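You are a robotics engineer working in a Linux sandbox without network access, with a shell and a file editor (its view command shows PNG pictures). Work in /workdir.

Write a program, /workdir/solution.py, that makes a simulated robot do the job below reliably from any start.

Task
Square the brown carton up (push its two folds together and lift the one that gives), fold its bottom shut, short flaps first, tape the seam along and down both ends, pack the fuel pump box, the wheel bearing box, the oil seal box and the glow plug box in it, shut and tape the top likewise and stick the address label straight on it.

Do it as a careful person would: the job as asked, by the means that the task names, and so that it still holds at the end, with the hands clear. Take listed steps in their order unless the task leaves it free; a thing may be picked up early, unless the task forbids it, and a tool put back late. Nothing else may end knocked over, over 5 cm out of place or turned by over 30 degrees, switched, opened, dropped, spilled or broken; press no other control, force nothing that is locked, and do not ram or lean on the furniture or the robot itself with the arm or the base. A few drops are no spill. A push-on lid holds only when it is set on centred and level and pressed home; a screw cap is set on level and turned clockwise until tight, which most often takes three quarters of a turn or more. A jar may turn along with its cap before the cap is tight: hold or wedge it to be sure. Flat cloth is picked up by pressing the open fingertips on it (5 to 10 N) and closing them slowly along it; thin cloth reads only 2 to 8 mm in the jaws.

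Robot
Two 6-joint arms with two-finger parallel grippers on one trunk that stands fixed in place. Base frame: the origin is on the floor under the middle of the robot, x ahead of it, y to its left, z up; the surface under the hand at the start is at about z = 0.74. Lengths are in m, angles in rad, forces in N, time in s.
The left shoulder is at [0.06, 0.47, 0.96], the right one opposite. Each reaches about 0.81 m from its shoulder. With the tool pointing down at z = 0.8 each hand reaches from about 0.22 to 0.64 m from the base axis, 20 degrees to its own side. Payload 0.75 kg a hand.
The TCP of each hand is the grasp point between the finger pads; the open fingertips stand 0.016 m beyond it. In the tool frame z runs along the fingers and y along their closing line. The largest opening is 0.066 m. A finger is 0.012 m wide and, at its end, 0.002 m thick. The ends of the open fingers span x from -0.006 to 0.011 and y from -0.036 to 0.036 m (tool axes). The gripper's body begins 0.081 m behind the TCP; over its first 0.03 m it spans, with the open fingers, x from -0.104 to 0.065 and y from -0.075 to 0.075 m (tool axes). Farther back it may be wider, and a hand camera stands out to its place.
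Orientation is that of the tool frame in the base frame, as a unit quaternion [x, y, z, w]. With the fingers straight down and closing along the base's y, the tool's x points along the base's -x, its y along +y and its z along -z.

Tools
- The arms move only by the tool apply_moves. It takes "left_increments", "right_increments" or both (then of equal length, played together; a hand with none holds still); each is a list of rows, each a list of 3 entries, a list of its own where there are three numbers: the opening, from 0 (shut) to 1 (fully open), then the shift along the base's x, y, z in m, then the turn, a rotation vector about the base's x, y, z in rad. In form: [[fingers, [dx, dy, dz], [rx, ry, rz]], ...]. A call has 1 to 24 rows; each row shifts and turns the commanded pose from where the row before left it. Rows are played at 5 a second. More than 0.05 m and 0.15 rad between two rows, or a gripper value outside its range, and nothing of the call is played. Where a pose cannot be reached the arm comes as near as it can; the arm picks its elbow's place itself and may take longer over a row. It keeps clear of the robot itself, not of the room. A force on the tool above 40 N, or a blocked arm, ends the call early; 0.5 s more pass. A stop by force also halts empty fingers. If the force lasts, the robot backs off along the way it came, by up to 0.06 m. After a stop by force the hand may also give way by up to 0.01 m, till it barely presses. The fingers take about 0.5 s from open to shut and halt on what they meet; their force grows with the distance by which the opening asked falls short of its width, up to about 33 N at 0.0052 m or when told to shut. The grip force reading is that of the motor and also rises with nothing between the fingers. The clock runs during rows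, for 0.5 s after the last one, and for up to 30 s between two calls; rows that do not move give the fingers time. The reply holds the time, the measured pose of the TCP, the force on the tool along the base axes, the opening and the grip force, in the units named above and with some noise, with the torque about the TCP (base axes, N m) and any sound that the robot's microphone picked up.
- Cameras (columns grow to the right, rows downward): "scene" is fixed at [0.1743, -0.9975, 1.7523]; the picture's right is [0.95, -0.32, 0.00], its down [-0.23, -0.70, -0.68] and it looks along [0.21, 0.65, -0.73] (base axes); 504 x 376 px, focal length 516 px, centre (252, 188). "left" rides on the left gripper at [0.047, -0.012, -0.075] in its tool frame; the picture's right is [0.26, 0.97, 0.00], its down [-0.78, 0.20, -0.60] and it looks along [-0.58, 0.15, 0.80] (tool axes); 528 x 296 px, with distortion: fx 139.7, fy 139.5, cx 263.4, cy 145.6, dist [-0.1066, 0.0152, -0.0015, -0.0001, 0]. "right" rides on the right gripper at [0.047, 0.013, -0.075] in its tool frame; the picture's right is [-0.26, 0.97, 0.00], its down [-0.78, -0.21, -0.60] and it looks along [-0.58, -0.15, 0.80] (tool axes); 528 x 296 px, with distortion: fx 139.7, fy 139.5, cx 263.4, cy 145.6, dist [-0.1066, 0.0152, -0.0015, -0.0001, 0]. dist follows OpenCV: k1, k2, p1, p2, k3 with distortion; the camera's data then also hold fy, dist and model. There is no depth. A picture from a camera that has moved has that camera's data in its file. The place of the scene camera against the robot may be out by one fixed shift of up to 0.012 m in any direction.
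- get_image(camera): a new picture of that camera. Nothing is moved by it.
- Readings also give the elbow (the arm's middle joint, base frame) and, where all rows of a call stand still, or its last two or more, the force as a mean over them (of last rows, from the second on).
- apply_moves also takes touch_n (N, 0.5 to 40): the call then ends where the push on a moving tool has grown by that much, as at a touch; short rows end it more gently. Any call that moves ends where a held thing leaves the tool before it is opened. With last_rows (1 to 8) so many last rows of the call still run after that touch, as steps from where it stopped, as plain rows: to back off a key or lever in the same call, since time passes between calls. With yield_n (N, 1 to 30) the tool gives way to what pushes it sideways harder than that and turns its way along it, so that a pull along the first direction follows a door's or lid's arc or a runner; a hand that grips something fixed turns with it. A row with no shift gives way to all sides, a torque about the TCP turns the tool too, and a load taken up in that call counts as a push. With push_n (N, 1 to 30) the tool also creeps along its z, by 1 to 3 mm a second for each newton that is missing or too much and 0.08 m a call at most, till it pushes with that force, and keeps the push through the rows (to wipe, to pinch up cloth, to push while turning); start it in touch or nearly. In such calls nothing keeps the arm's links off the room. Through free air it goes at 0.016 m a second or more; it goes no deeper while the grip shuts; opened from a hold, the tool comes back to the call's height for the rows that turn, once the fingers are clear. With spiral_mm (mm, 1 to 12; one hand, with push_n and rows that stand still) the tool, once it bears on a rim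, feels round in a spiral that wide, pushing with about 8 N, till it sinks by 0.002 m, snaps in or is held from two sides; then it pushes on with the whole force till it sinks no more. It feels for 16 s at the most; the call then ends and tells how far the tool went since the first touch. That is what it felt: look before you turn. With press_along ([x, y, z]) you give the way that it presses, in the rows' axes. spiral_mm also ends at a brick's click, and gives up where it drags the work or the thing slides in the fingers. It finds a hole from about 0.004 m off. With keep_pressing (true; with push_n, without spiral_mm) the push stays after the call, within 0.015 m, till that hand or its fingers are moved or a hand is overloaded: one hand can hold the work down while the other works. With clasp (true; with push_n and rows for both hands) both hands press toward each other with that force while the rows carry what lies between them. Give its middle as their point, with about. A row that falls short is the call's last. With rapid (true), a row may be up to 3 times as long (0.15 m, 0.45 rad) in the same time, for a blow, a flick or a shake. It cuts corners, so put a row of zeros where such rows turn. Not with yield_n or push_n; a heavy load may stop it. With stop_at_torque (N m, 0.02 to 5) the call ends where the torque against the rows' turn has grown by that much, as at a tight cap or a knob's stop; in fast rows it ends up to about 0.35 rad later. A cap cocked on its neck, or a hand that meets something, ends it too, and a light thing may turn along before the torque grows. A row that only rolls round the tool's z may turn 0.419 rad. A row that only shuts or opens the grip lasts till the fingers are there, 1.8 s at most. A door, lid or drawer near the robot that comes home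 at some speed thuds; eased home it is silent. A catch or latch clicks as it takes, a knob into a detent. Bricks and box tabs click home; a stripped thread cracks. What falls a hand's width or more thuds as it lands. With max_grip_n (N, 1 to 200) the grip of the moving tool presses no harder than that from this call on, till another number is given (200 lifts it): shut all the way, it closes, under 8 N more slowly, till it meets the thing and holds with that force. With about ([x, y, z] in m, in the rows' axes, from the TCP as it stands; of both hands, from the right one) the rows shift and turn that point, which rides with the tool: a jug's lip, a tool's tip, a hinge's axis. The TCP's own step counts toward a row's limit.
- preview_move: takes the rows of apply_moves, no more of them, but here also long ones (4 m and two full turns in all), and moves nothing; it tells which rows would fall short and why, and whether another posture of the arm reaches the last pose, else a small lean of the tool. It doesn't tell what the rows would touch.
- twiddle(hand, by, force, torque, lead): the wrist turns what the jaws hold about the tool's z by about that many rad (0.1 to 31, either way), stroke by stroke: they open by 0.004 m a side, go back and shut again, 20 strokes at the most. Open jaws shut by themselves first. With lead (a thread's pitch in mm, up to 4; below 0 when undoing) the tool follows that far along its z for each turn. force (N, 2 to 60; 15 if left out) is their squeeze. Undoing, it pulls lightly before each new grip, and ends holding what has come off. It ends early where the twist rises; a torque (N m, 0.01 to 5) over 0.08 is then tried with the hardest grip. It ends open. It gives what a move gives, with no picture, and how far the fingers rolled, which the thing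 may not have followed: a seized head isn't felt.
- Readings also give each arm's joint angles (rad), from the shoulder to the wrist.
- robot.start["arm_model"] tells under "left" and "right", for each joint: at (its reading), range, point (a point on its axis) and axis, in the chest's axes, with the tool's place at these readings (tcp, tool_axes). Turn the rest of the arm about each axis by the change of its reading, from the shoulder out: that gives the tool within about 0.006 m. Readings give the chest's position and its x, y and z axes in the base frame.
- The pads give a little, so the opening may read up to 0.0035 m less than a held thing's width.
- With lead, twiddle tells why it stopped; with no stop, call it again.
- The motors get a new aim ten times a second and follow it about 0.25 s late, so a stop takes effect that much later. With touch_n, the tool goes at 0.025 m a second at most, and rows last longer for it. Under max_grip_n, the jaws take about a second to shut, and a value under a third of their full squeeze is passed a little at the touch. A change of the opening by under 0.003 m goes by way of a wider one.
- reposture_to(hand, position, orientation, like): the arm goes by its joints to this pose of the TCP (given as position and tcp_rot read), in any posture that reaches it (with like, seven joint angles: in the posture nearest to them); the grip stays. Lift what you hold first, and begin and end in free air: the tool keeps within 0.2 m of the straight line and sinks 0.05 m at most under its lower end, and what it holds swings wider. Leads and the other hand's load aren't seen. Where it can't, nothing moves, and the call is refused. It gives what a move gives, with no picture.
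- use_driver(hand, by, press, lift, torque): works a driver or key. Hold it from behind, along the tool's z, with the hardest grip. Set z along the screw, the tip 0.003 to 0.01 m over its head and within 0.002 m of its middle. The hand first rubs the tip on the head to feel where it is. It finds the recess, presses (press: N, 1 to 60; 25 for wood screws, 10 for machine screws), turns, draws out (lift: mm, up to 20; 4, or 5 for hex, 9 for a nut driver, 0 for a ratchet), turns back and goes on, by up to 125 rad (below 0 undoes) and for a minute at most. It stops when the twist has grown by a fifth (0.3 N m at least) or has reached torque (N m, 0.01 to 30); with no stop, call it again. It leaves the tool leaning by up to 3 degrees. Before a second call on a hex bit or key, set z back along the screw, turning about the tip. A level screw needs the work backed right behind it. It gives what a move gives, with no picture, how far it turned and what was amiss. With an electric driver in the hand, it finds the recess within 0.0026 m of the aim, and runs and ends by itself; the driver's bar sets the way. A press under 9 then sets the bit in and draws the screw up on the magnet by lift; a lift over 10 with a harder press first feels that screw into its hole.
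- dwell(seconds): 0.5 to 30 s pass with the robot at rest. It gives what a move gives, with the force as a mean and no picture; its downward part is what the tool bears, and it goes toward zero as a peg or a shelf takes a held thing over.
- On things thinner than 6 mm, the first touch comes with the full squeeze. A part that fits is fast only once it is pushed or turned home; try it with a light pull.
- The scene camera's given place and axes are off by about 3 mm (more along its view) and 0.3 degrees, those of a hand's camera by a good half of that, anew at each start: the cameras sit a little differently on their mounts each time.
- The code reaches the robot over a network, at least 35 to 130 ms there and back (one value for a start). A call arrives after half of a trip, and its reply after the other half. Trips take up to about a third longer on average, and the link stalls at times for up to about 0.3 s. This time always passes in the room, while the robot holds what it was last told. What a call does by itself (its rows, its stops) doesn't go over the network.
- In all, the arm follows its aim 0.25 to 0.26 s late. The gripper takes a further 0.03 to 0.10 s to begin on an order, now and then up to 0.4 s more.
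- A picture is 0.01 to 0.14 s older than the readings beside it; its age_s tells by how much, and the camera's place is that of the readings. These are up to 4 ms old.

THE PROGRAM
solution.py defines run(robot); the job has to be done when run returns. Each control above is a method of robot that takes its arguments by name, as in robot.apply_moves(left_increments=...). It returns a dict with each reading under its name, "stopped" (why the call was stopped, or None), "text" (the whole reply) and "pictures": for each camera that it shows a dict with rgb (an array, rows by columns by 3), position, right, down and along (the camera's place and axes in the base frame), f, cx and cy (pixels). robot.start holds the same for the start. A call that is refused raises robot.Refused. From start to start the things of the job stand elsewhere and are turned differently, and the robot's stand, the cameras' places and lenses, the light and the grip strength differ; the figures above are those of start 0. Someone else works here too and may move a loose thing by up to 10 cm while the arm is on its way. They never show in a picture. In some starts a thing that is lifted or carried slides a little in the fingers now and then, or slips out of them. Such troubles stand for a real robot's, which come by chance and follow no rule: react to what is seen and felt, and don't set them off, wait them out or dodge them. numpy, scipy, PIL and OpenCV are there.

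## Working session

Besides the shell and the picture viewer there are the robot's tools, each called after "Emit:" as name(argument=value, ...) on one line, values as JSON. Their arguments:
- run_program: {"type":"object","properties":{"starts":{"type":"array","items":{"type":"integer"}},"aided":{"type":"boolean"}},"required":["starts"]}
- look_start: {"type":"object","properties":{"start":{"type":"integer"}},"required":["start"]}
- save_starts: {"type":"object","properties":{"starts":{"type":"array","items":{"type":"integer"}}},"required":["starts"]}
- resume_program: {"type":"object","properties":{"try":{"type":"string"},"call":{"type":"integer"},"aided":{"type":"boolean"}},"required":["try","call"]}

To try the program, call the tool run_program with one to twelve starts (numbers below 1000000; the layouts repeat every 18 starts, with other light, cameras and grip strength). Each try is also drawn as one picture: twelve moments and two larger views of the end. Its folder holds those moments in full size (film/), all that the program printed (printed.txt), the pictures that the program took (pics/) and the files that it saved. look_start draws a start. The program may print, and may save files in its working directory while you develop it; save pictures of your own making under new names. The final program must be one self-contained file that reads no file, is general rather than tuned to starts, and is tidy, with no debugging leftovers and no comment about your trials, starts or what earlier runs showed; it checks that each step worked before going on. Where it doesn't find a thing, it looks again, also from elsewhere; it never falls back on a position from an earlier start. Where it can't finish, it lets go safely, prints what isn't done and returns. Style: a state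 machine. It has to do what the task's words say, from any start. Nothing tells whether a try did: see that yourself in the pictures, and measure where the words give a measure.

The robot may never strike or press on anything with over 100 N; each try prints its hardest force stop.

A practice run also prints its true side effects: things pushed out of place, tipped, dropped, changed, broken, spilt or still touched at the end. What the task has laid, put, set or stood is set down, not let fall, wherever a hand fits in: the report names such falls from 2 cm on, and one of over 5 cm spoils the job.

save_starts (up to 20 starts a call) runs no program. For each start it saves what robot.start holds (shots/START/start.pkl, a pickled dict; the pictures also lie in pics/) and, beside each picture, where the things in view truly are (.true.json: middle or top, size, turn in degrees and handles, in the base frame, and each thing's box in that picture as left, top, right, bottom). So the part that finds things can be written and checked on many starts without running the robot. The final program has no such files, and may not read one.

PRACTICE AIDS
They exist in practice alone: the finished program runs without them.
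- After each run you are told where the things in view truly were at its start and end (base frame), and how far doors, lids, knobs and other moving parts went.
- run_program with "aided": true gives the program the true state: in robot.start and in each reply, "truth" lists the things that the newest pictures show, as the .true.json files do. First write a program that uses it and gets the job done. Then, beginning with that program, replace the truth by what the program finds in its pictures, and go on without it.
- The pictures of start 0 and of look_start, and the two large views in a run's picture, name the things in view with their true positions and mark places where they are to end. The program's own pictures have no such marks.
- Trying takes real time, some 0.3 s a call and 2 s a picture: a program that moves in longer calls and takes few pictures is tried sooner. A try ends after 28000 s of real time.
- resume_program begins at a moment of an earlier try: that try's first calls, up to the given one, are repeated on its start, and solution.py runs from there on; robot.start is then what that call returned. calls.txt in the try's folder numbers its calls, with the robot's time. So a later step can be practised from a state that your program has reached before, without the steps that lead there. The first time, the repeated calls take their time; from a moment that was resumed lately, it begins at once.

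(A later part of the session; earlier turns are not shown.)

```bash
cd /workdir && sed -n '/^class Carton/,/^def sightings/p' src/40_things.py; sed -n '/    def stand_up/,$p' src/61_square.py; cat src/64_turn.py
```

```text
class Carton(Unknown):
    """The carton as four hinged walls with eight flaps.

    Its x runs along the LEFT wall toward the NEAR one, its z toward the UPPER flaps.
    Numbers: a shift and a turn of its frame, the angle between LEFT and FAR, the flaps' angles."""
    name, floor = "carton", np.inf

    def __init__(self, base, corner):
        super().__init__(np.r_[np.zeros(6), corner, np.zeros(8)])
        self.base, self.hanging = base, True

    def anchor(self):
        """What its shift and turn refer to: the rim of the flap by which it hangs, else its middle."""
        if not self.hanging:
            return np.eye(4)
        hinge = heading(self.x[6]) * WIDTH / 2 + Y * CARD / 2 + Z * HINGES[RIGHT]
        return pose(hinge, spin(X * rad(self.flaps[UPPER, RIGHT]))) @ pose(Z * FLAP)

    def frame(self):
        return self.base @ pose(self.x[:3], spin(rad(self.x[3:6]))) @ inv(self.anchor())

    def put(self, frame):
        self.base, self.x[:6] = frame @ self.anchor(), 0

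    @property
    def flaps(self):
        return self.x[7:].reshape(2, 4)

    def walls(self):
        """For each wall its middle, its direction, its outward normal and its length."""
        frame, slant = self.frame(), heading(self.x[6])
        along = np.array([X, slant, -X, -slant]) @ axes(frame).T
        out = np.cross(along, frame[:3, 2])
        lengths = vec(LENGTH, WIDTH, LENGTH, WIDTH)
        middles = place(frame) + np.roll(along * lengths[:, None], 1, 0) / 2 + out * CARD / 2
        return middles, along, out, lengths

    def flap_point(self, wall, reach=FLAP, along=0.0, angle=None, end=UPPER):
        middles, directions, out, _ = self.walls()
        up = self.frame()[:3, 2] * (1 - 2 * end)
        angle = rad(self.flaps[end, wall] if angle is None else angle)
        return (middles[wall] + directions[wall] * along + up * HINGES[wall]
                + (up * np.cos(angle) - out[wall] * np.sin(angle)) * reach)

    def near(self, wall, inward, height, along=0.0):
        """A point given from the middle of an UPPER flap's hinge."""
        _, directions, out, _ = self.walls()
        return self.flap_point(wall, 0) - out[wall] * inward + Z * height + directions[wall] * along

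    def faces(self):
        middles, along, out, lengths = self.walls()
        up, angles = self.frame()[:3, 2], rad(self.flaps)[..., None]
        full, narrow = along * (lengths[:, None] + CARD), along * (lengths[:, None] - 0.004)
        faces = [np.stack([middles - full / 2 - np.outer(HINGES, up), full, np.outer(HINGES, up) * 2], 1)]
        for end, way in enumerate((up, -up)):
            reach = (way * np.cos(angles[end]) - out * np.sin(angles[end])) * FLAP
            faces.append(np.stack([middles - narrow / 2 + np.outer(HINGES, way), narrow, reach], 1))
        return np.concatenate(faces)

    def edges(self):
        """Four wall corners, then for each flap its hinge, its two sides and its rim."""
        corner, a, b = self.faces().swapaxes(0, 1)
        sides = [(corner, corner + a), (corner, corner + b), (corner + a, corner + a + b), (corner + b, corner + a + b)]
        sides = np.array(sides).transpose(2, 0, 1, 3)
        return np.concatenate([sides[:4, 1], sides[4:].reshape(-1, 2, 3)])

    def blocks(self):
        corner, a, b = self.faces().swapaxes(0, 1)
        frames = [pose(c + (p + q) / 2, np.column_stack([unit(p), unit(q), unit(np.cross(p, q))]))
                  for c, p, q in zip(corner, a, b)]
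        return [(frame, vec(norm(p), norm(q), 0.008)) for frame, p, q in zip(frames, a, b)]


def screened(shots, grid, things):
    """For each picture, the points of a grid that the carton hides."""
    faces = [thing.faces() for thing in things if isinstance(thing, Carton)]
    return np.array([hidden(place(shot.frame()), grid.reshape(-1, 3), faces[0]).reshape(grid.shape[:-1]) if faces
                     else np.zeros(grid.shape[:-1], bool) for shot in shots])


def top_view(shots, colour, grid, unseen):
    """How much of a colour the pictures show at each point of a grid."""
    values, seen = np.array([shot.look_at(shot.colour(colour), grid) for shot in shots], np.float32).swapaxes(0, 1)
    seen *= ~unseen
    return ((values * seen).sum(0) + 0.05) / (seen.sum(0) + 0.2)


def white_balance(shots):
    """Gains that give the bench its usual colour in the pictures of one camera."""
    grid = level(patch(0.4, 0.7, (0.52, -0.25), 30), BENCH)[None]
    colours = np.vstack([values[seen] for values, seen in (shot.look_at(shot.smooth, grid) for shot in shots)]) + 1
    darker = colours[colours.sum(1) <= np.median(colours.sum(1))]
    return np.clip(WOOD / np.median(darker / darker[:, 1:2], 0), 0.7, 1.4)


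def bench_edge(shots):
    """The x of the bench's near edge."""
    x, y = np.meshgrid(np.arange(0.12, 0.4, 0.003), np.linspace(-0.5, 0.15, 60))
    grid = np.dstack([x, y, np.full_like(x, BENCH)])
    values, seen = np.array([shot.look_at(shot.colour("brown"), grid) for shot in shots], float).swapaxes(0, 1)
    return x[0, np.argmax(np.cumsum(((0.45 - values) * seen).sum((0, 1))))]


def sightings(thing, shots, others, centre, radius, cell=0.004):
    def stand_up(self):
        """Stands the carton on its top flaps."""
        carton, arm = self.carton, self.right
        goal = pose(self.workplace() + Z * (BENCH + HINGES[LEFT] + FLAP), yawed(COURSE + (90 - carton.x[6]) * 0.5))
        for height in (0.09, 0.018):
            hold = inv(arm.frame) @ carton.frame()
            arm.move(raised(goal, height) @ inv(hold))
            carton.put(arm.frame @ hold)
            self.follow(self.look("right", "left", "scene"), shift=0.006, turn=3, corner=2, flaps=vec(0, 0, 3, 0))
        arm.move(raised(goal, 0.004) @ inv(inv(arm.frame) @ carton.frame()), speed=0.04)
        arm.touch(-Z, 0.025, "the bench", force=3)
        arm.release(0.45)
        arm.shift(-arm.aim[:3, 2] * 0.07)
        carton.hanging = False
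        carton.put(goal)
        self.follow(self.look("right", "left", "scene"), corner=2, flaps=vec(0, 0, 3, 0))
        return "fold_short"

    # -------- turning over

    def turn_over(self):
        """Clasps the carton between the fingertips of both hands and rolls it over onto its bottom."""
        carton, left, right = self.carton, self.left, self.right
        start, pivot = carton.frame(), Z * -0.03
        across, goal = start[:3, 1], pose(self.workplace() + Z * (BENCH + TOP), yawed(COURSE))
        before, after = start @ pose(pivot), goal @ pose(-pivot)
        shares = np.r_[0, np.linspace(0, 1, 13), 1]
        lifts = np.r_[0, np.full(13, 0.105), -0.003]
        shift, swing = difference(before, after)
        spots = [pose(place(before) + shift * share + Z * lift, spin(swing * share) @ axes(before))
                 for share, lift in zip(shares, lifts)]

        def rolling(sense, camera):
            tools = [spin(Y * sense * rad(180 * share - 25)) @ spin(X * rad(20 - 40 * share)) @ pointing(-Y, X * camera)
                     for share in shares]
            return [spot @ tip_at(Y * (WIDTH / 2 + CARD), tool) for spot, tool in zip(spots, tools)]

        def pivoting(turn, tilt, roll):
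            tool = leaning(azimuth(across) + turn, tilt, roll)
            return [tip_at(apply(spot, Y * -(WIDTH / 2 + CARD)), tool) for spot in spots]

        ways = {right: right.choose([rolling(*how) for how in product((1, -1), (1, -1))]),
                left: left.choose([pivoting(*how) for how in product((15, 30, 45), (55, 70, 85), (0, 90, -90))])}
        inward = {left: across, right: -across}
        left.grip, right.grip = 0.0, 1.0
        for arm, way in ways.items():
            arm.travel(shifted(way[0], inward[arm] * -0.024), *way)
            arm.move(shifted(way[0], inward[arm] * -0.01))
            arm.settle()
        self.rig.move({arm: way[:1] for arm, way in ways.items()})
        self.rig.send({arm: arm.pressing(inward[arm] * 10) for arm in ways})
        show('clasped',left,right); truth('clasped') #DEV
        off = difference(left.aim, left.frame)[0] - difference(right.aim, right.frame)[0]
        off -= across * (off @ across)
        sense = np.sign(difference(*ways[right][1:3])[1] @ across)
        ways[left] = [shifted(frame, spin(across * sense * np.pi * share) @ off)
                      for frame, share in zip(ways[left], shares)]
        for part, speed in ((slice(1, 2), 0.07), (slice(2, 8), 0.12), (slice(8, -1), 0.12), (slice(-1, None), 0.05)):
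            self.rig.move({arm: way[part] for arm, way in ways.items()}, speed)
            for arm in ways:
                arm.settle(Z, 0.003)
            show('moved',left,right); truth('moved') #DEV
        self.rig.send({arm: arm.pressing(np.zeros(3)) for arm in ways})
        self.rig.move({arm: [shifted(arm.aim, inward[arm] * -0.035 + Z * 0.01)] for arm in ways})
        carton.x[6:] = 180 - carton.x[6], *carton.flaps[LOWER, [LEFT, FAR, RIGHT, NEAR]], 90, 90, 90, 90
        carton.put(goal)
        self.upright = True
        for arm in ways:
            arm.let_up(inward[arm] * -0.01 + Z * 0.06)
        self.follow(self.look("right", "left", "scene"), shift=0.012, turn=4, corner=1.5, flaps=3)
        return "spread"

    def spread(self):
        """Pinches both long flaps and bends them outward at once, so that a hand fits in between them."""
        carton, left, right = self.carton, self.left, self.right
        course = carton.frame()[:3, 0]
        bends = {left: (LEFT, -38), right: (RIGHT, -48)}

        def arc(arm, along, slant, side):
            (wall, bend), frames = bends[arm], []
            for angle in np.linspace(carton.flaps[UPPER, wall], bend, 7):
                rim, hinge = (carton.flap_point(wall, reach, along, angle) for reach in (FLAP, 0))
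                down = unit(hinge - rim)
                tool = facing(pointing(course * np.tan(rad(slant)) + down, np.cross(down, course)), course * side)
                frames.append(tip_at(rim + down * 0.028, tool))
            return [frames[0] @ pose(Z * -0.065), *frames]

        options = {left: product((0.045, 0.065), (-25, -32, -40, -50), [1]), right: product([0.01], (15, 25), (1, -1))}
        ways = {arm: arm.choose([arc(arm, *how) for how in options[arm]]) for arm in bends}
        for arm, way in ways.items():
            arm.grip = 0.45
            arm.travel(*way)
        before = carton.frame()
        self.follow(self.look("right", "left", "scene"), shift=0.004, turn=2, corner=1, flaps=2)
        ways = {arm: [carton.frame() @ inv(before) @ frame for frame in way] for arm, way in ways.items()}
        for arm, way in ways.items():
            arm.move(way[1] @ pose(Z * -0.045))
            arm.settle()
            arm.move(way[1], speed=0.05)
            arm.grip = 0.0
        self.rig.play({arm: [arm.aim_q] * 4 for arm in ways})
        show('astride',left,right); truth('astride','left','right') #DEV
        if not all(0.0008 < arm.width < 0.0048 for arm in ways):
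            raise Trouble("a hand missed its flap")
        self.rig.move({arm: way[2:] for arm, way in ways.items()}, speed=0.05)
        self.rig.robot.dwell(seconds=CREASING)
        show('bent',left,right); truth('bent','left','right','scene') #DEV
        self.rig.move({arm: way[-2:3:-1] for arm, way in ways.items()}, speed=0.05)
        left.grip = right.grip = 0.3
        self.rig.play({arm: [arm.aim_q] * 2 for arm in ways})
        self.rig.move({arm: [shifted(arm.aim, arm.aim[:3, 2] * -0.06)] for arm in ways})
        for wall, bend in bends.values():
            carton.flaps[UPPER, wall] = bend / 2
        self.follow(self.look("right", "left", "scene"), corner=1, flaps=vec(5, 1, 5, 1))
        return "pack"
```

```bash
cd /workdir && sed -n '/^class Shot/,/^def fit/p' src/30_vision.py | sed -n '18,$p'
```

```text
        self.level = cv2.GaussianBlur(image.mean(2), (0, 0), 2.5) + 25
        self.robot, self.matches = self.robot_depth(balls), {}

    @cached_property
    def hsv(self):
        """Its colours with the camera's cast taken out."""
        image = self.smooth * self.gains
        image = np.where(self.smooth > 248, image.max(2, keepdims=True), image)
        return cv2.cvtColor((image / 255).astype(np.float32), cv2.COLOR_RGB2HSV)

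    def frame(self):
        frame = self.given @ pose(self.mount.x[:3], spin(self.mount.x[3:]))
        return forward(self.side, self.q + self.offsets.x + self.play.x) @ frame if self.side else frame

    def pixels(self, local):
        """Pixels of points that are given in the camera's axes."""
        fx, fy, cx, cy, k1, k2, p1, p2 = self.lens
        depth = np.maximum(local[..., 2], 1e-4)
        x, y = local[..., 0] / depth, local[..., 1] / depth
        r2 = np.minimum(x * x + y * y, 30)
        gain = 1 + k1 * r2 + k2 * r2 * r2
        return np.stack([(x * gain + 2 * p1 * x * y + p2 * (r2 + 2 * x * x)) * fx + cx,
                         (y * gain + 2 * p2 * x * y + p1 * (r2 + 2 * y * y)) * fy + cy], -1)

    @staticmethod
    def sample(image, pixels):
        grid = np.asarray(pixels, np.float32).reshape(-1, pixels.shape[-2], 2)
        values = cv2.remap(image, grid, None, cv2.INTER_LINEAR, borderMode=cv2.BORDER_REPLICATE)
        return values.reshape(pixels.shape[:-1] + image.shape[2:])

    def robot_depth(self, balls):
        """For each pixel, how far away the robot is if that is what it shows."""
        rays = pixel_rays(self.lens, *self.size)
        depth = np.full(rays.shape[:2], 9.0, np.float32)
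        for centre, radius in zip(apply(inv(self.frame()), balls[:, :3]), balls[:, 3]):
            distance = norm(centre)
            if distance > radius * 1.05:
                cone = min(np.arcsin(radius / distance) * 1.5 + 0.03, 1.5)
                hit = rays @ (centre / distance).astype(np.float32) > np.cos(cone)
                depth[hit] = np.minimum(depth[hit], distance)
        depth = cv2.resize(depth, self.rgb.shape[1::-1], interpolation=cv2.INTER_NEAREST)
        colourful = np.ptp(self.smooth, axis=2) > 24
        grey = ((self.smooth.max(2) < 115) & ~colourful).astype(np.uint8)
        grey = cv2.dilate(cv2.morphologyEx(grey, cv2.MORPH_OPEN, np.ones((3, 3))), np.ones((7, 7)))
        return np.where(grey > 0, depth, np.float32(9))

    def shows(self, local, pixels):
        """Whether points lie in the picture and in front of the robot."""
        inside = (pixels > 2).all(-1) & (pixels < self.size - 3).all(-1) & (local[..., 2] > 0.015)
        return inside & (self.sample(self.robot, pixels) > norm(local, axis=-1))

    def colour(self, name):
        """From 0 to 1, how well each pixel matches a named colour."""
        if name not in self.matches:
            match = 1.0
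            for channel, (low, high, soft) in enumerate(COLOURS[name]):
                off = self.hsv[..., channel] - (low + high) / 2
                off = wrap(off) if channel == 0 else off
                match = match * np.clip(((high - low) / 2 - np.abs(off)) / soft + 0.5, 0, 1)
            self.matches[name] = match.astype(np.float32)
        return self.matches[name]

    def look_at(self, image, points):
        """An image's values at points of the room, and which of the points can be seen."""
        local = apply(inv(self.frame()), points)
        pixels = self.pixels(local)
        return self.sample(image, pixels), self.shows(local, pixels)


JOINT_PLAY = rad(vec(0.12, 0.1, 0.12, 0.3, 0.3, 0.25))
ANY_HUE = (-400, 400, 1)
COLOURS = {"red": ((-15, 12, 5), (0.33, 2, 0.15), (0.2, 2, 0.1)),
           "orange": ((20, 40, 4), (0.72, 2, 0.08), (0.45, 2, 0.15)),
           "yellow": ((38, 68, 4), (0.45, 2, 0.15), (0.35, 2, 0.15)),
           "green": ((80, 175, 15), (0.17, 2, 0.1), (0.15, 2, 0.08)),
           "blue": ((200, 255, 10), (0.25, 2, 0.15), (0.22, 2, 0.1)),
           "tan": ((28, 46, 4), (0.2, 0.68, 0.08), (0.5, 2, 0.2)),
           "brown": ((12, 46, 5), (0.3, 0.85, 0.1), (0.15, 2, 0.1)),
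           "white": (ANY_HUE, (-1, 0.2, 0.08), (0.6, 2, 0.15)),
           "dark": (ANY_HUE, (-1, 2, 0.1), (-1, 0.33, 0.12))}


def hidden(eye, points, faces):
    """Which points lie behind one of the faces (each a corner and two sides)."""
    corner, a, b = faces[:, 0], faces[:, 1], faces[:, 2]
    normal, rays = np.cross(a, b), points - eye
    depth = ((corner - eye) * normal).sum(1) / (rays @ normal.T + 1e-15)
    behind = (depth > 0) & (depth < 1 - 0.004 / norm(rays, axis=1, keepdims=True))
    for dual in (np.cross(b, normal), np.cross(normal, a)):
        dual = dual / (normal * normal).sum(1, keepdims=True)
        share = ((eye - corner) * dual).sum(1) + depth * (rays @ dual.T)
        behind &= (share > 0) & (share < 1)
    return behind.any(1)


def slopes(function, unknowns, free):
    """The derivatives of a function by all free numbers; it depends on the given unknowns only."""
    value = function()
    result = np.zeros((len(free),) + value.shape)
    for row, (unknown, index) in enumerate(free):
        if unknown in unknowns:
            unknown.x[index] += 1e-5
            result[row] = (function() - value) / 1e-5
            unknown.x[index] -= 1e-5
    return value, result


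class Evidence:
    """The contrast across each visible piece of edge, and how the free numbers move that piece.

    Steps of the free numbers are counted in units of their spread."""
    PITCH = 0.5

    def __init__(self, things, shots, unknowns, reach, others=()):
        self.free = [(u, i) for u in unknowns for i in np.flatnonzero(u.spread)]
        self.spread = vec(*[u.spread[i] for u, i in self.free])
        self.start = vec(*[u.x[i] - u.mean[i] for u, i in self.free]) / self.spread
        self.offsets = np.arange(-reach, reach + 0.01, self.PITCH)
        shapes = [slopes(thing.edges, [thing], self.free) for thing in things]
        edges, motion = np.concatenate([s[0] for s in shapes]), np.concatenate([s[1] for s in shapes], 1)
        faces = np.concatenate([thing.faces() for thing in (*things, *others)])
        parts = [self.measure(shot, edges, motion, faces) for shot in shots]
        self.shot = np.repeat(np.arange(len(shots)), [len(part[0]) for part in parts])
        self.edge, self.pixels, self.slope, self.contrast = (np.concatenate(p) for p in zip(*parts))
        self.slope *= self.spread

    def measure(self, shot, edges, motion, faces):
        view, swing = slopes(lambda: inv(shot.frame()), shot.unknowns, self.free)
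        share = np.linspace(0, 1, 61)[1::2]
        points = edges[:, None, 0] + share[:, None] * (edges[:, None, 1] - edges[:, None, 0])
        local = apply(view, points)
        pixels = shot.pixels(local)
        run = np.cumsum(norm(np.gradient(pixels, axis=1), axis=2), 1) / 3.5 + 0.5
        edge, at = np.nonzero((np.diff(np.floor(run), axis=1, prepend=0) > 0) & shot.shows(local, pixels))
        seen = ~hidden(place(shot.frame()), points[edge, at], faces)
        edge, at = edge[seen], at[seen]
        points, local, pixels = points[edge, at], local[edge, at], pixels[edge, at]
        if not len(edge):
            return edge, pixels, np.zeros((0, len(self.free))), np.zeros((0, len(self.offsets)))
        lens = np.stack([shot.pixels(local + d * 1e-5) - pixels for d in (X, Y, Z)], -1) / 1e-5
        along = np.einsum("nij,nj->ni", lens, (edges[edge, 1] - edges[edge, 0]) @ axes(view).T)
        along /= norm(along, axis=1, keepdims=True) + 1e-12
        across = along[:, ::-1] * [-1, 1]
        weight = share[at, None]
        moves = (motion[:, edge, 0] * (1 - weight) + motion[:, edge, 1] * weight) @ axes(view).T
        moves += np.einsum("fij,nj->fni", swing[:, :3, :3], points) + swing[:, None, :3, 3]
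        slope = np.einsum("ni,nij,fnj->nf", across, lens, moves, optimize=True)
        steps = np.arange(self.offsets[0] - 1, self.offsets[-1] + 1.01, self.PITCH)
        line = pixels[:, None] + across[:, None] * steps[:, None]
        profile = sum(shot.sample(shot.smooth, line + along[:, None] * k) for k in (-3, -1, 1, 3)) / 4
        change, line = profile[:, 4:] - profile[:, :-4], line[:, 2:-2]
        tint = change - change.mean(2, keepdims=True)
        contrast = (norm(change, axis=2) + 2 * norm(tint, axis=2)) / shot.sample(shot.level, line)
        around = cv2.blur(contrast, (15, 1), borderType=cv2.BORDER_REFLECT)
        contrast = contrast ** 2 / (contrast ** 2 + (0.08 + 1.2 * around) ** 2)
        return edge, pixels, slope, np.where(shot.shows(local[:, None], line), contrast, 0.2)

    def score(self, steps, contrast):
        index = np.rint(steps @ self.slope.T / self.PITCH).astype(int) + len(self.offsets) // 2
        values = contrast[np.arange(len(contrast)), np.clip(index, 0, len(self.offsets) - 1)]
        return values.sum(1) - 1.5 * ((self.start + steps) ** 2).sum(1)

    def search(self, width):
        """The best step that a random search finds."""
        random, count = np.random.default_rng(0), len(self.free)
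        contrast = cv2.GaussianBlur(cv2.dilate(self.contrast, np.ones((1, 3))), (7, 1), 1.5)
        contrast[:, [0, -1]] = 0.15
        steps = random.normal(size=(3000, count)) * width * random.random((3000, 1)) ** 0.5
        steps[0] = 0
        for _ in range(14):
            best = steps[np.argsort(-self.score(steps, contrast))[:25]]
            noise = random.normal(size=(600, count)) * width * 0.05 ** random.random((600, 1))
            noise *= random.random((600, count)) < random.uniform(0.1, 0.8, (600, 1))
            steps = np.vstack([best, np.repeat(best, 24, 0) + noise])
        return best[0]

    def polish(self, step):
        """The step that lays the edges on the nearest ridges of contrast."""
        ridges = self.contrast ** 4
        for blur in np.geomspace(1.5, 0.7, 10):
            near = ridges * np.exp(-0.5 * ((self.offsets - (self.slope @ step)[:, None]) / blur) ** 2)
            total = near.sum(1) + 1e-9
            weighted = self.slope.T * (0.5 * total / (total + 0.1))
            step = np.linalg.solve(weighted @ self.slope + np.eye(len(step)),
                                   weighted @ (near @ self.offsets / total) - self.start)
        return step

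    def take(self, step):
        for (unknown, index), change in zip(self.free, step * self.spread):
            unknown.x[index] += change

    def support(self):
        """For each piece of edge, the contrast right at it."""
        return self.contrast[:, np.abs(self.offsets) < 0.9].max(1)

    def quality(self):
        return self.support().sum() / (len(self.edge) + 5)


def fit(things, shots, unknowns, reaches=(16, 8), others=()):
```

```bash
cd /workdir; ls; ls keep; wc -l src/*.py; cat dev/final.sh; cat dev/mk2.sh
```

```text
__pycache__
dev
keep
pics
runs
shots
solution.py
src
start0
v
sol_094.py
sol_105.py
sol_107.py
sol_110.py
sol_fix1.py
src_094
src_098
src_105
src_107
src_110
src_fix1
   125 src/10_geometry.py
    83 src/20_kinematics.py
   250 src/30_vision.py
   460 src/40_things.py
   369 src/50_motion.py
   187 src/60_job.py
   157 src/61_square.py
   107 src/62_fold.py
   181 src/63_tape.py
    97 src/64_turn.py
   188 src/65_pack.py
    99 src/66_label.py
   247 src/67_recover.py
  2550 total
#!/bin/bash
# builds the self-contained program
cd /workdir; cat src/[0-9]*.py | grep -v '#DEV$' > solution.py; python3 -m py_compile solution.py; rm -f dev/resume.txt
grep -nE '\b(log|show|truth|gunlog|labellog|terr|mm|sketch|SPY)\(' solution.py; wc -l solution.py; awk 'length>120{print FILENAME": "FNR": "length}' solution.py
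#!/bin/bash
# mk2.sh exp.py [try call]
cd /workdir; cat src/[0-9]*.py dev/harness.py dev/$1 > solution.py; python3 -m py_compile solution.py
if [ -n "$2" ]; then echo "$2 $3" > dev/resume.txt; else rm -f dev/resume.txt; fi
```

```bash
cd /workdir; cat src/67_recover.py; cat src/60_job.py
```

```text
    # -------- when a step fails

    def recover(self):
        """Frees the hands, finds out where things are now and names the step to go on with."""
        right = self.right
        if self.failed == "lift" and right.width > 0.0006:
            self.lower(right)
        for arm in self.rig.arms:
            arm.back_off()
        if len(right.cargo) and self.gun in self.in_hand and not self.gun.side:
            self.park(self.left)
            return "put_gun_back"
        if len(right.cargo) and self.carton and self.carton.hanging:
            if self.failed == "square_up":
                right.travel(SHOWN)
            return self.failed
        if len(self.left.cargo) and self.failed == "lay_label" and self.visits["lay_label"] % 2:
            return "lay_label"
        for arm in self.rig.arms:
            if len(arm.cargo):
                self.lower(arm)
            self.park(arm)
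        if self.failed == "survey":
            return "survey"
        if not self.carton or self.carton.hanging and self.failed != "stand_up":
            self.carton = None
            self.search(self.flat)
            return "lay_out"
        shots = list(self.roam())
        self.find_carton(shots)
        for box in self.boxes:
            if box in self.in_hand:
                self.find_fallen(box, shots)
            elif box not in self.packed:
                locate(box, shots, self.standing(box))
        return self.find_gun(shots) if self.failed in SEALING else RESUME.get(self.failed, self.failed)

    def find_gun(self, shots):
        """Names the step that brings the gun nearer to its place, or else the one with which the sealing goes on."""
        gun, home = self.gun, self.gun_home()
        self.in_hand.discard(gun)
        gun.found = locate_fallen(gun, shots, self.standing(gun), [(place(self.carton.frame()) + Z * TOP, 0.12)])
        shift, swing = difference(home, gun.frame())
        if not gun.found or norm(shift) > 0.025 or norm(swing) > rad(15):
            step = {0: "fetch_gun", 180: "turn_gun"}.get(gun.side, "tip_gun")
            if gun.found and self.visits[step] < 8:
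                self.borrowed = home
                return step
            if self.seams == 2:
                print("Not done: put the tape gun back")
            elif gun.side or not gun.found:
                raise Trouble("the tape gun does not lie ready")
        return "check_tape" if self.seams > self.upright else "fold_long"

    def fetch_gun(self):
        if self.gun_grip()[0] < LEEWAY:
            return "slide_gun"
        return "put_gun_back" if self.lift_gun() else "fetch_gun"

    def slide_gun(self):
        """Draws a gun that lies too awkwardly for the other steps toward its place, by its tail."""
        gun, arm, room, home = self.gun, self.right, self.room(self.gun), self.gun_home()
        tail, spine = apply(gun.rest, Gun.TAIL), apply(inv(gun.footing()), gun.spine())
        corner = vec(self.edge - 0.03, place(home)[1] - 0.2)     # it stays ahead and to the left of this

        def trail(way):
            """The gun's footings while its tail is drawn this way and its roll swings in behind."""
            footings = [gun.footing()]
            for _ in range(6):
                swing = spin(np.cross(way / 6, footings[-1][:3, 0]) / 0.17)
                footings.append(shifted(turned(footings[-1], swing, apply(footings[-1], tail)), way / 6))
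            return footings

        def astray(way):
            return norm(apply(trail(way)[-1], spine[:3]) - apply(home, spine[:3]))

        def free(way):
            spines = [apply(footing, spine) for footing in trail(way)]
            gaps = [min(room(points).min(), (points[:, :2] - corner).min()) for points in spines]
            return gun.floor == BENCH and min(gaps) > min(gaps[0] - 0.002, 0.04)

        rating = arm.ease(None, 0.05)
        grips = [pose(tail * FLAT + Z * 0.033, spin(X * rad(lean)) @ leaning(0, tilt, roll))
                 for lean, tilt, roll in product((0, 15, -15, 30, -30), (20, 0, 40, -20, -35), (180, 0))]
        grips = [grip for grip in grips if rating(gun.footing() @ grip) > 0.15]
        ways = [heading(gun.x[2] + turn) * length for turn, length in product(range(75, 286, 15), (0.06, 0.12, 0.2))]
        ways = [way for way in sorted(ways, key=astray) if astray(way) < astray(np.zeros(3)) and free(way)]
        for way, grip in product(ways, grips):
            if arm.posture_for([footing @ grip for footing in trail(way)], 1)[1] > 1:
                break
        else:
            raise Trouble("no way to draw the tape gun nearer")
        log('   slide',mm(way),'lean %.0f tilt %.0f'%(deg(np.arcsin(grip[1,2])),deg(np.arcsin(grip[0,2]))),'to',mm(place(trail(way)[-1])),'%.0f'%azimuth(trail(way)[-1][:3,0])) #DEV
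        arm.grip = 0.75
        arm.travel(raised(gun.footing() @ grip, 0.07), *(footing @ grip for footing in trail(way)), wrist=1)
        if not self.still_there(gun, "right", "scene"):
            return "slide_gun"
        arm.straddle(gun.footing() @ grip, 0.04, "the tape gun's handle")
        try:
            arm.squeeze(8)
            arm.fingers(0.0)
            gunpose('gripped') #DEV
            arm.move(*(footing @ grip for footing in trail(way)[1:]), speed=0.05)
            gunpose('drawn') #DEV
        finally:
            arm.squeeze(200)
        arm.release(0.75)
        gun.put(trail(way)[-1])
        return "recover"

    def find_carton(self, shots):
        carton = self.carton
        if carton.hanging:
            frame, carton.hanging = carton.frame(), False
            carton.put(pose(place(frame) * FLAT + Z * (BENCH + HINGES[LEFT] + FLAP), yawed(azimuth(frame[:3, 0]))))
        base, before, trials = carton.base, carton.x.copy(), []
        guesses = [carton.flaps[UPPER].copy()]
        if self.failed in SEALING and self.seams <= self.upright:
            guesses += [np.minimum(guesses[0], SPRUNG), SPRUNG]
        for guess in guesses:
            carton.base, carton.x = base, before.copy()
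            carton.flaps[UPPER] = guess
            self.follow(shots, shift=0.025, turn=10, corner=2, flaps=15)
            self.follow(shots, corner=1.5, flaps=6)
            log('   carton',guess,'%.2f'%carton.quality,cstr(carton)) #DEV
            trials.append((carton.quality, carton.base, carton.x.copy()))
        _, carton.base, carton.x = max(trials, key=first)

    def tip_gun(self):
        """Rolls a gun that has landed on its edge over to a side where there is room, to its proper one if it can."""
        gun, arm = self.gun, self.right

        def rolling(sense, tilt, roll):
            start = pose(apply(gun.frame(), Gun.HANDLE) + Z * 0.005, leaning(gun.x[2], tilt, roll))
            end = raised(turned(start, spin(heading(gun.x[2]) * rad(-55 * sense)), place(start)), 0.021)
            return [raised(start, 0.12), start, raised(start, 0.015), end, end @ pose(Z * -0.06)]

        def ease(how):
            return min(arm.posture_for(rolling(*how), 1)[1], 1.15)

        proper, room = np.sign(gun.side), self.room(gun)
        for gap, sense in product((0.02, -0.01), (proper, -proper)):
            bed = apply(gun.footing(), level(patch(0.2, 0.1, (0.07, 0.065 * sense), 8), 0.03))
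            how = max(product([sense], (10, 20, 30, 0), (0, 180)), key=ease)
            if room(bed).min() > gap and bed[:, 0].min() > self.edge + gap and ease(how) > 1:
                break
        else:
            return "slide_gun"
        arm.grip = 0.85
        arm.travel(*rolling(*how), wrist=1)
        if not self.still_there(gun, "right", "scene"):
            return "tip_gun"
        arm.straddle(rolling(*how)[1], 0.04, "the tape gun's handle")
        self.grasp_gun()
        arm.move(*rolling(*how)[2:4], speed=0.05)
        gunpose('rolled') #DEV
        arm.release(1.0)
        arm.move(rolling(*how)[4], speed=0.04)
        gunpose('free') #DEV
        return "recover"

    def turn_gun(self):
        """Lifts an upturned gun by its tail, loosely so that it swivels, and lays it down the other way round."""
        gun, arm, tail, length = self.gun, self.right, Gun.TAIL, 0.28

        def arc(frame, roll, *leans):
            """The hand's frames while the gun rests on its nose: for each, the gun's and the hand's tilt."""
            course = unit(frame[:3, 0] * FLAT)
            return [pose(apply(frame, tail) + (course * (1 - np.sin(rad(lean))) + Z * np.cos(rad(lean))) * length,
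                         leaning(azimuth(course), tilt, roll)) for lean, tilt in leans]

        def lifting(roll, tilt):
            way = arc(gun.frame(), roll, *product((90, 70, 50, 35), [tilt]))
            return [raised(way[0], 0.1), *way, raised(way[-1], 0.1)]

        def laying(roll, tilt):
            way = arc(self.gun_home(), 180 - roll, (15, 50), (30, 50), (45, 45), (60, 40), (75, 35), (89, 30))
            return [raised(arc(self.gun_home(), 180 - roll, (35, tilt))[0], 0.1), raised(way[0], 0.03), *way]

        def ease(how):
            return min(1.15, *(arm.posture_for(way, 1)[1] for way in (lifting(*how), laying(*how))))

        how, arm.grip = max(product((0, 180), (15, 0)), key=ease), 0.75
        if ease(how) < LEEWAY:
            return "slide_gun"
        arm.travel(*lifting(*how), wrist=1)
        if not self.still_there(gun, "right", "scene"):
            return "turn_gun"
        arm.straddle(lifting(*how)[1], 0.04, "the tape gun's handle")
        self.grasp_gun()
        try:
            arm.squeeze(8)
            arm.loads["gun"] = (-Z * 2.5, np.zeros(3))
            arm.move(*lifting(*how)[2:], speed=0.06)
            arm.take([place(arm.frame) - Z * 0.12, place(arm.frame) - Z * 0.22], 0.07)
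            gunpose('hung') #DEV
            arm.travel(*laying(*how))
            gunpose('there') #DEV
            arm.move(*laying(*how)[1:3], speed=0.05)
            gunpose('nose') #DEV
            arm.move(*laying(*how)[3:], speed=0.05)
            gunpose('laid') #DEV
        finally:
            arm.squeeze(200)
        arm.release(0.75)
        return "recover"

    def lower(self, arm):
        """Sets down what a hand holds on whatever is under it, and lets go."""
        with suppress(Trouble):
            arm.feel(-Z, 0.35, force=4, step=0.005)
        arm.release(min(arm.width / OPENING + 0.3, 1.0))
        arm.back_off()

    def give_up(self):
        for arm in self.rig.arms:
            with suppress(Trouble):
                arm.back_off()
                if len(arm.cargo):
                    self.lower(arm)
                self.park(arm)
        steps = {"square the carton up": self.carton and not self.carton.hanging,
                 "fold and tape its bottom": self.seams > 0,
                 **{f"pack the {box.name}": box in self.packed for box in self.boxes},
                 "fold and tape its top": self.seams > 1, "stick the label straight on it": False,
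                 "put the tape gun back": norm(place(self.gun_home()) - place(self.gun.frame())) < 0.025}
        print("Not done:", ", ".join(step for step, done in steps.items() if not done))
        return "done"

    def advance(self, state):
        """Runs one state and names the next."""
        self.visits[state] += 1
        if self.visits[state] > VISITS.get(state, 10):
            return "give_up"
        try:
            return getattr(self, state)()
        except Trouble as trouble:
            print(f"{state}: {trouble}")
            log('TROUBLE',state,trouble); show('',*self.rig.arms); truth('trouble','scene','left','right') #DEV
            self.failed = self.failed if state in RESCUES else state
            return "recover"


def run(robot):
    job, state = Job(robot), "survey"
    while state != "done":
        state = job.advance(state)
# ---------------------------------------------------------------- the job

def tip_at(point, tool):
    """The frame that has the middle of the fingertips at a point."""
    return pose(point - tool[:, 2] * FINGERTIP, tool)


def lower_tip_at(point, tool, opening):
    """The frame that has the lower one of the open fingertips at a point."""
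    return tip_at(point + tool[:, 1] * np.sign(tool[2, 1]) * opening * OPENING / 2, tool)


def raised(frame, height):
    return shifted(frame, Z * height)


def carton_axes(turn, rise):
    """The carton's axes with its length along an azimuth and its UPPER flaps raised out of the level."""
    return yawed(turn) @ spin(X * rad(90 - rise))


def into_flap(carton, slant):
    """Tool axes for a pinch on an UPPER long flap, from the carton's axes."""
    along, across, up = carton.T
    return facing(pointing(-up * np.cos(rad(slant)) - along * np.sin(rad(slant)), across), -along)


SURVEY = {"right": [((0.38, -0.50, 0.98), (0, 0, 0)), ((0.44, -0.42, 0.93), (-40, 15, 0))],
          "left": [((0.38, 0.16, 0.98), (0, 0, 0)), ((0.30, 0.22, 0.92), (-20, 30, 0)),
                   ((0.38, 0.02, 0.94), (-60, 40, 0)), ((0.36, 0.0, 1.0), (-70, 45, -90)),
                   ((0.40, 0.08, 0.92), (-90, 0, 0))],
          "right again": [((0.40, -0.22, 1.02), (0, 0, 0)), ((0.38, -0.04, 0.93), (30, 10, 0)),
                          ((0.34, -0.14, 0.94), (60, 45, 0)), ((0.42, -0.28, 0.98), (150, 15, 0)),
                          ((0.30, -0.32, 0.94), (20, 35, 0))]}
LOOKOUTS = {"left": np.array([(0.38, 0.22, 0.97), (0.36, 0.03, 1.0), (0.52, 0.2, 1.0)]),
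            "right": np.array([(0.44, -0.66, 0.98), (0.36, -0.48, 0.98), (0.52, -0.4, 1.02), (0.4, -0.2, 1.04)])}
HANDOVER = vec(0.36, 0.0)              # where both hands reach the bench
HOOK = vec(0.012, -0.1258, 0)          # where, on the flat carton, a finger first meets its rim
SHOWN = pose((0.31, -0.2, 1.07), into_flap(carton_axes(-135, 50), 25))
COURSE = 150                           # the azimuth of the carton's length while it is worked on
ROLLER = 0.012                         # the radius of the tape gun's roller
BRIM = BENCH + 2 * HINGES[NEAR]        # nothing in the carton may stand higher
PACKING = 10                           # the hand's tilt toward the end of the carton that it fills
SPRUNG = vec(50, 80, 50, 80)           # the flaps' angles when they were shut but are let go untaped
CREASING = 3                           # seconds for which a flap is held bent
VISITS = {"survey": 2, "pack": 40, "take_gun": 16, "recover": 24}        # how often a state may come up; else 10
RESUME = {"stand_up": "fold_short", "lay_label": "take_label", "press_label": "check_label"}
SEALING = ("fold_long", "shut", "take_gun", "tape", "put_gun_back", "check_tape")
RESCUES = ("recover", "fetch_gun", "slide_gun", "tip_gun", "turn_gun")
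UNSEEN = [(pose((0.5, 0, 0.77)), vec(0.7, 1.6, 0.1)), (pose((0.72, -0.2, 0.87)), vec(0.3, 0.8, 0.28))]


class Job:
    """The state machine. Each state is a method that does a step, checks it and names the next."""

    def __init__(self, robot):
        self.rig = Rig(robot, self.obstacles)
        self.left, self.right = self.rig.arms
        self.flat, self.gun, self.leaflet = FlatCarton("brown carton"), Gun(), Leaflet("leaflet")
        self.feeder, self.boxes = Feeder("address label"), [Box(name) for name in BOXES]
        self.things = [self.flat, self.gun, self.leaflet, self.feeder, *self.boxes]
        self.carton, self.upright, self.in_hand, self.packed, self.seams = None, False, set(), [], 0
        self.visits, self.failed, self.borrowed = Counter(), None, None

    def standing(self, *ignored):
        """Everything that stands about and is not in a hand."""
        things = [thing for thing in self.things if thing.found] + [self.carton] * bool(self.carton)
        return [thing for thing in things if thing not in self.in_hand and thing not in ignored]

    def obstacles(self, *ignored):
        return [block for thing in self.standing(*ignored) for block in thing.blocks()] or UNSEEN

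    def park(self, arm):
        """Takes an arm aside, to where it least hides the middle of the bench from the scene camera."""
        def hiding(frame):
            q, merit = arm.posture_for([frame])
            balls = body(arm.side, q, OPENING) if merit > 1 else np.array([[*self.eye, 1.0]])
            lines = np.linspace(self.eye, np.column_stack([patch(0.3, 0.5, (0.42, -0.1)), np.full(16, 0.82)]), 40)
            return (norm(lines[:, :, None] - balls[:, :3], axis=3) < balls[:, 3] + 0.02).any((0, 2)).sum()

        side = -SIDES[arm.side]
        places = [(0.36, 0.27, 1.03), (0.33, 0.45, 1.03), (0.3, 0.62, 1.03), (0.45, 0.35, 1.08)]
        frames = [pose((x, y * side, z), leaning(azimuth(vec(x, y * side, 0) - SHOULDERS[arm.side]), 10))
                  for x, y, z in places]
        if min(norm(place(frame) - place(arm.aim)) for frame in frames) > 0.01:
            arm.travel(min(frames, key=hiding))

    def look(self, *cameras):
        return [self.rig.shot(camera) for camera in cameras]

    def room(self, *ignored):
        """A function that gives for points how far they are from the things on the bench."""
        return distance_to(self.obstacles(*ignored))

    def find_again(self, thing, *cameras):
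        """Looks where a thing is now, from elsewhere too if need be; tells how far it is from where it was."""
        before, shots = thing.x.copy(), self.look(*cameras)
        if not locate(thing, shots, self.standing(thing), before, 0.13):
            self.search(thing)
            return np.inf
        thing.x[2] = before[2] + wrap(thing.x[2] - before[2], thing.symmetry)
        return norm(thing.x[:2] - before[:2])

    def still_there(self, thing, *cameras):
        """Looks at a thing till two looks agree; tells whether it has stayed near where it was."""
        before = thing.x.copy()
        for _ in range(6):
            change = self.find_again(thing, *cameras)
            if change < 0.002 or change == np.inf:
                break
        return change < 0.002 and norm(thing.x[:2] - before[:2]) < 0.012 and abs(thing.x[2] - before[2]) < 12

    def roam(self):
        """Pictures from all over the bench, by the hands that are free and at last by the scene camera."""
        self.visits["roam"] += 1
        for arm in (arm for arm in self.rig.arms if not arm.loads and not len(arm.cargo)):
            arm.grip = 1.0
            for where in LOOKOUTS[arm.side] + heading(137 * self.visits["roam"]) * 0.03:
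                with suppress(Trouble):
                    arm.travel(pose(where, leaning(azimuth(where - SHOULDERS[arm.side]), 10)))
                    yield self.rig.shot(arm.side)
            self.park(arm)
        yield self.rig.shot("scene")

    def search(self, thing):
        for _ in range(2):
            if locate(thing, list(self.roam()), self.standing(thing)):
                thing.found = True
                return
        raise Trouble(f"the {thing.name} is not in sight")

    def drag(self, arm, thing, grip, goal):
        """Slides a thing over the bench with the fingertips pressed on its top."""
        arm.travel(raised(thing.frame() @ grip, 0.1), thing.frame() @ grip, goal @ grip)
        if not self.still_there(thing, arm.side, "scene"):
            return
        arm.move(raised(thing.frame() @ grip, 0.01))
        arm.settle()
        arm.touch(-Z, 0.025, f"the {thing.name}")
        arm.press(-Z * 4 + unit(place(goal) - place(thing.frame()) + Z * 1e-9) * FLAT * 3)
        arm.move(raised(goal @ grip, place(arm.aim)[2] - place(goal @ grip)[2]), speed=0.05)
        arm.let_up(Z * 0.12)
        thing.put(goal)
        self.find_again(thing, arm.side, "scene")

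    def follow(self, shots, shift=0.008, turn=2.5, corner=0.0, flaps=0.0):
        """Lays the carton's model on new pictures; the numbers tell how far it may be out."""
        carton, trials = self.carton, []
        free = (vec(1, 0.3, 0.8), vec(0.4, 1, 0.4)) if carton.hanging else (FLAT, Z)
        spread = np.r_[free[0] * shift, free[1] * turn, corner, np.broadcast_to(flaps, 4), np.zeros(4)]
        plays, others = [shot.play for shot in shots if shot.side], self.standing(carton)
        carton.put(carton.frame())
        before = carton.x.copy()
        for doubt, reaches in ((1, (14, 8)), (3, (30, 14, 8))):
            carton.x = before.copy()
            carton.believe(spread * doubt)
            fit([carton], shots, [carton], reaches, others)
            quality = fit([carton], shots, [carton, *plays], (), others).quality()
            trials.append((quality - 0.015 * doubt, quality, carton.x.copy()))
            if quality > 0.385:
                break
        _, carton.quality, carton.x = max(trials, key=first)
        if len(trials) > 1: log('   wide',['%.2f'%t[1] for t in trials]) #DEV

    def survey(self):
        rig, start = self.rig, self.rig.robot.start["pictures"]
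        self.eye = np.array(start["scene"]["position"])
        shots = [rig.shot("scene", start["scene"])]
        for name, views in SURVEY.items():
            arm = getattr(self, name.split()[0])
            arm.reposture(arm.aim_q)
            for where, how in views:
                arm.travel(pose(where, leaning(*how)))
                shots.append(rig.shot(arm.side))
            if name != "right":
                self.park(arm)
        shots.append(rig.shot("scene"))
        calibrate(rig, self.things, shots)
        self.edge = bench_edge([shots[0], shots[-1]])
        for arm in rig.arms:
            arm.aim_q = arm.q
        for thing in self.things:
            if not thing.found:
                self.search(thing)
        self.left_end = max(thing.x[1] for thing in self.things)
        return "lay_out"
```

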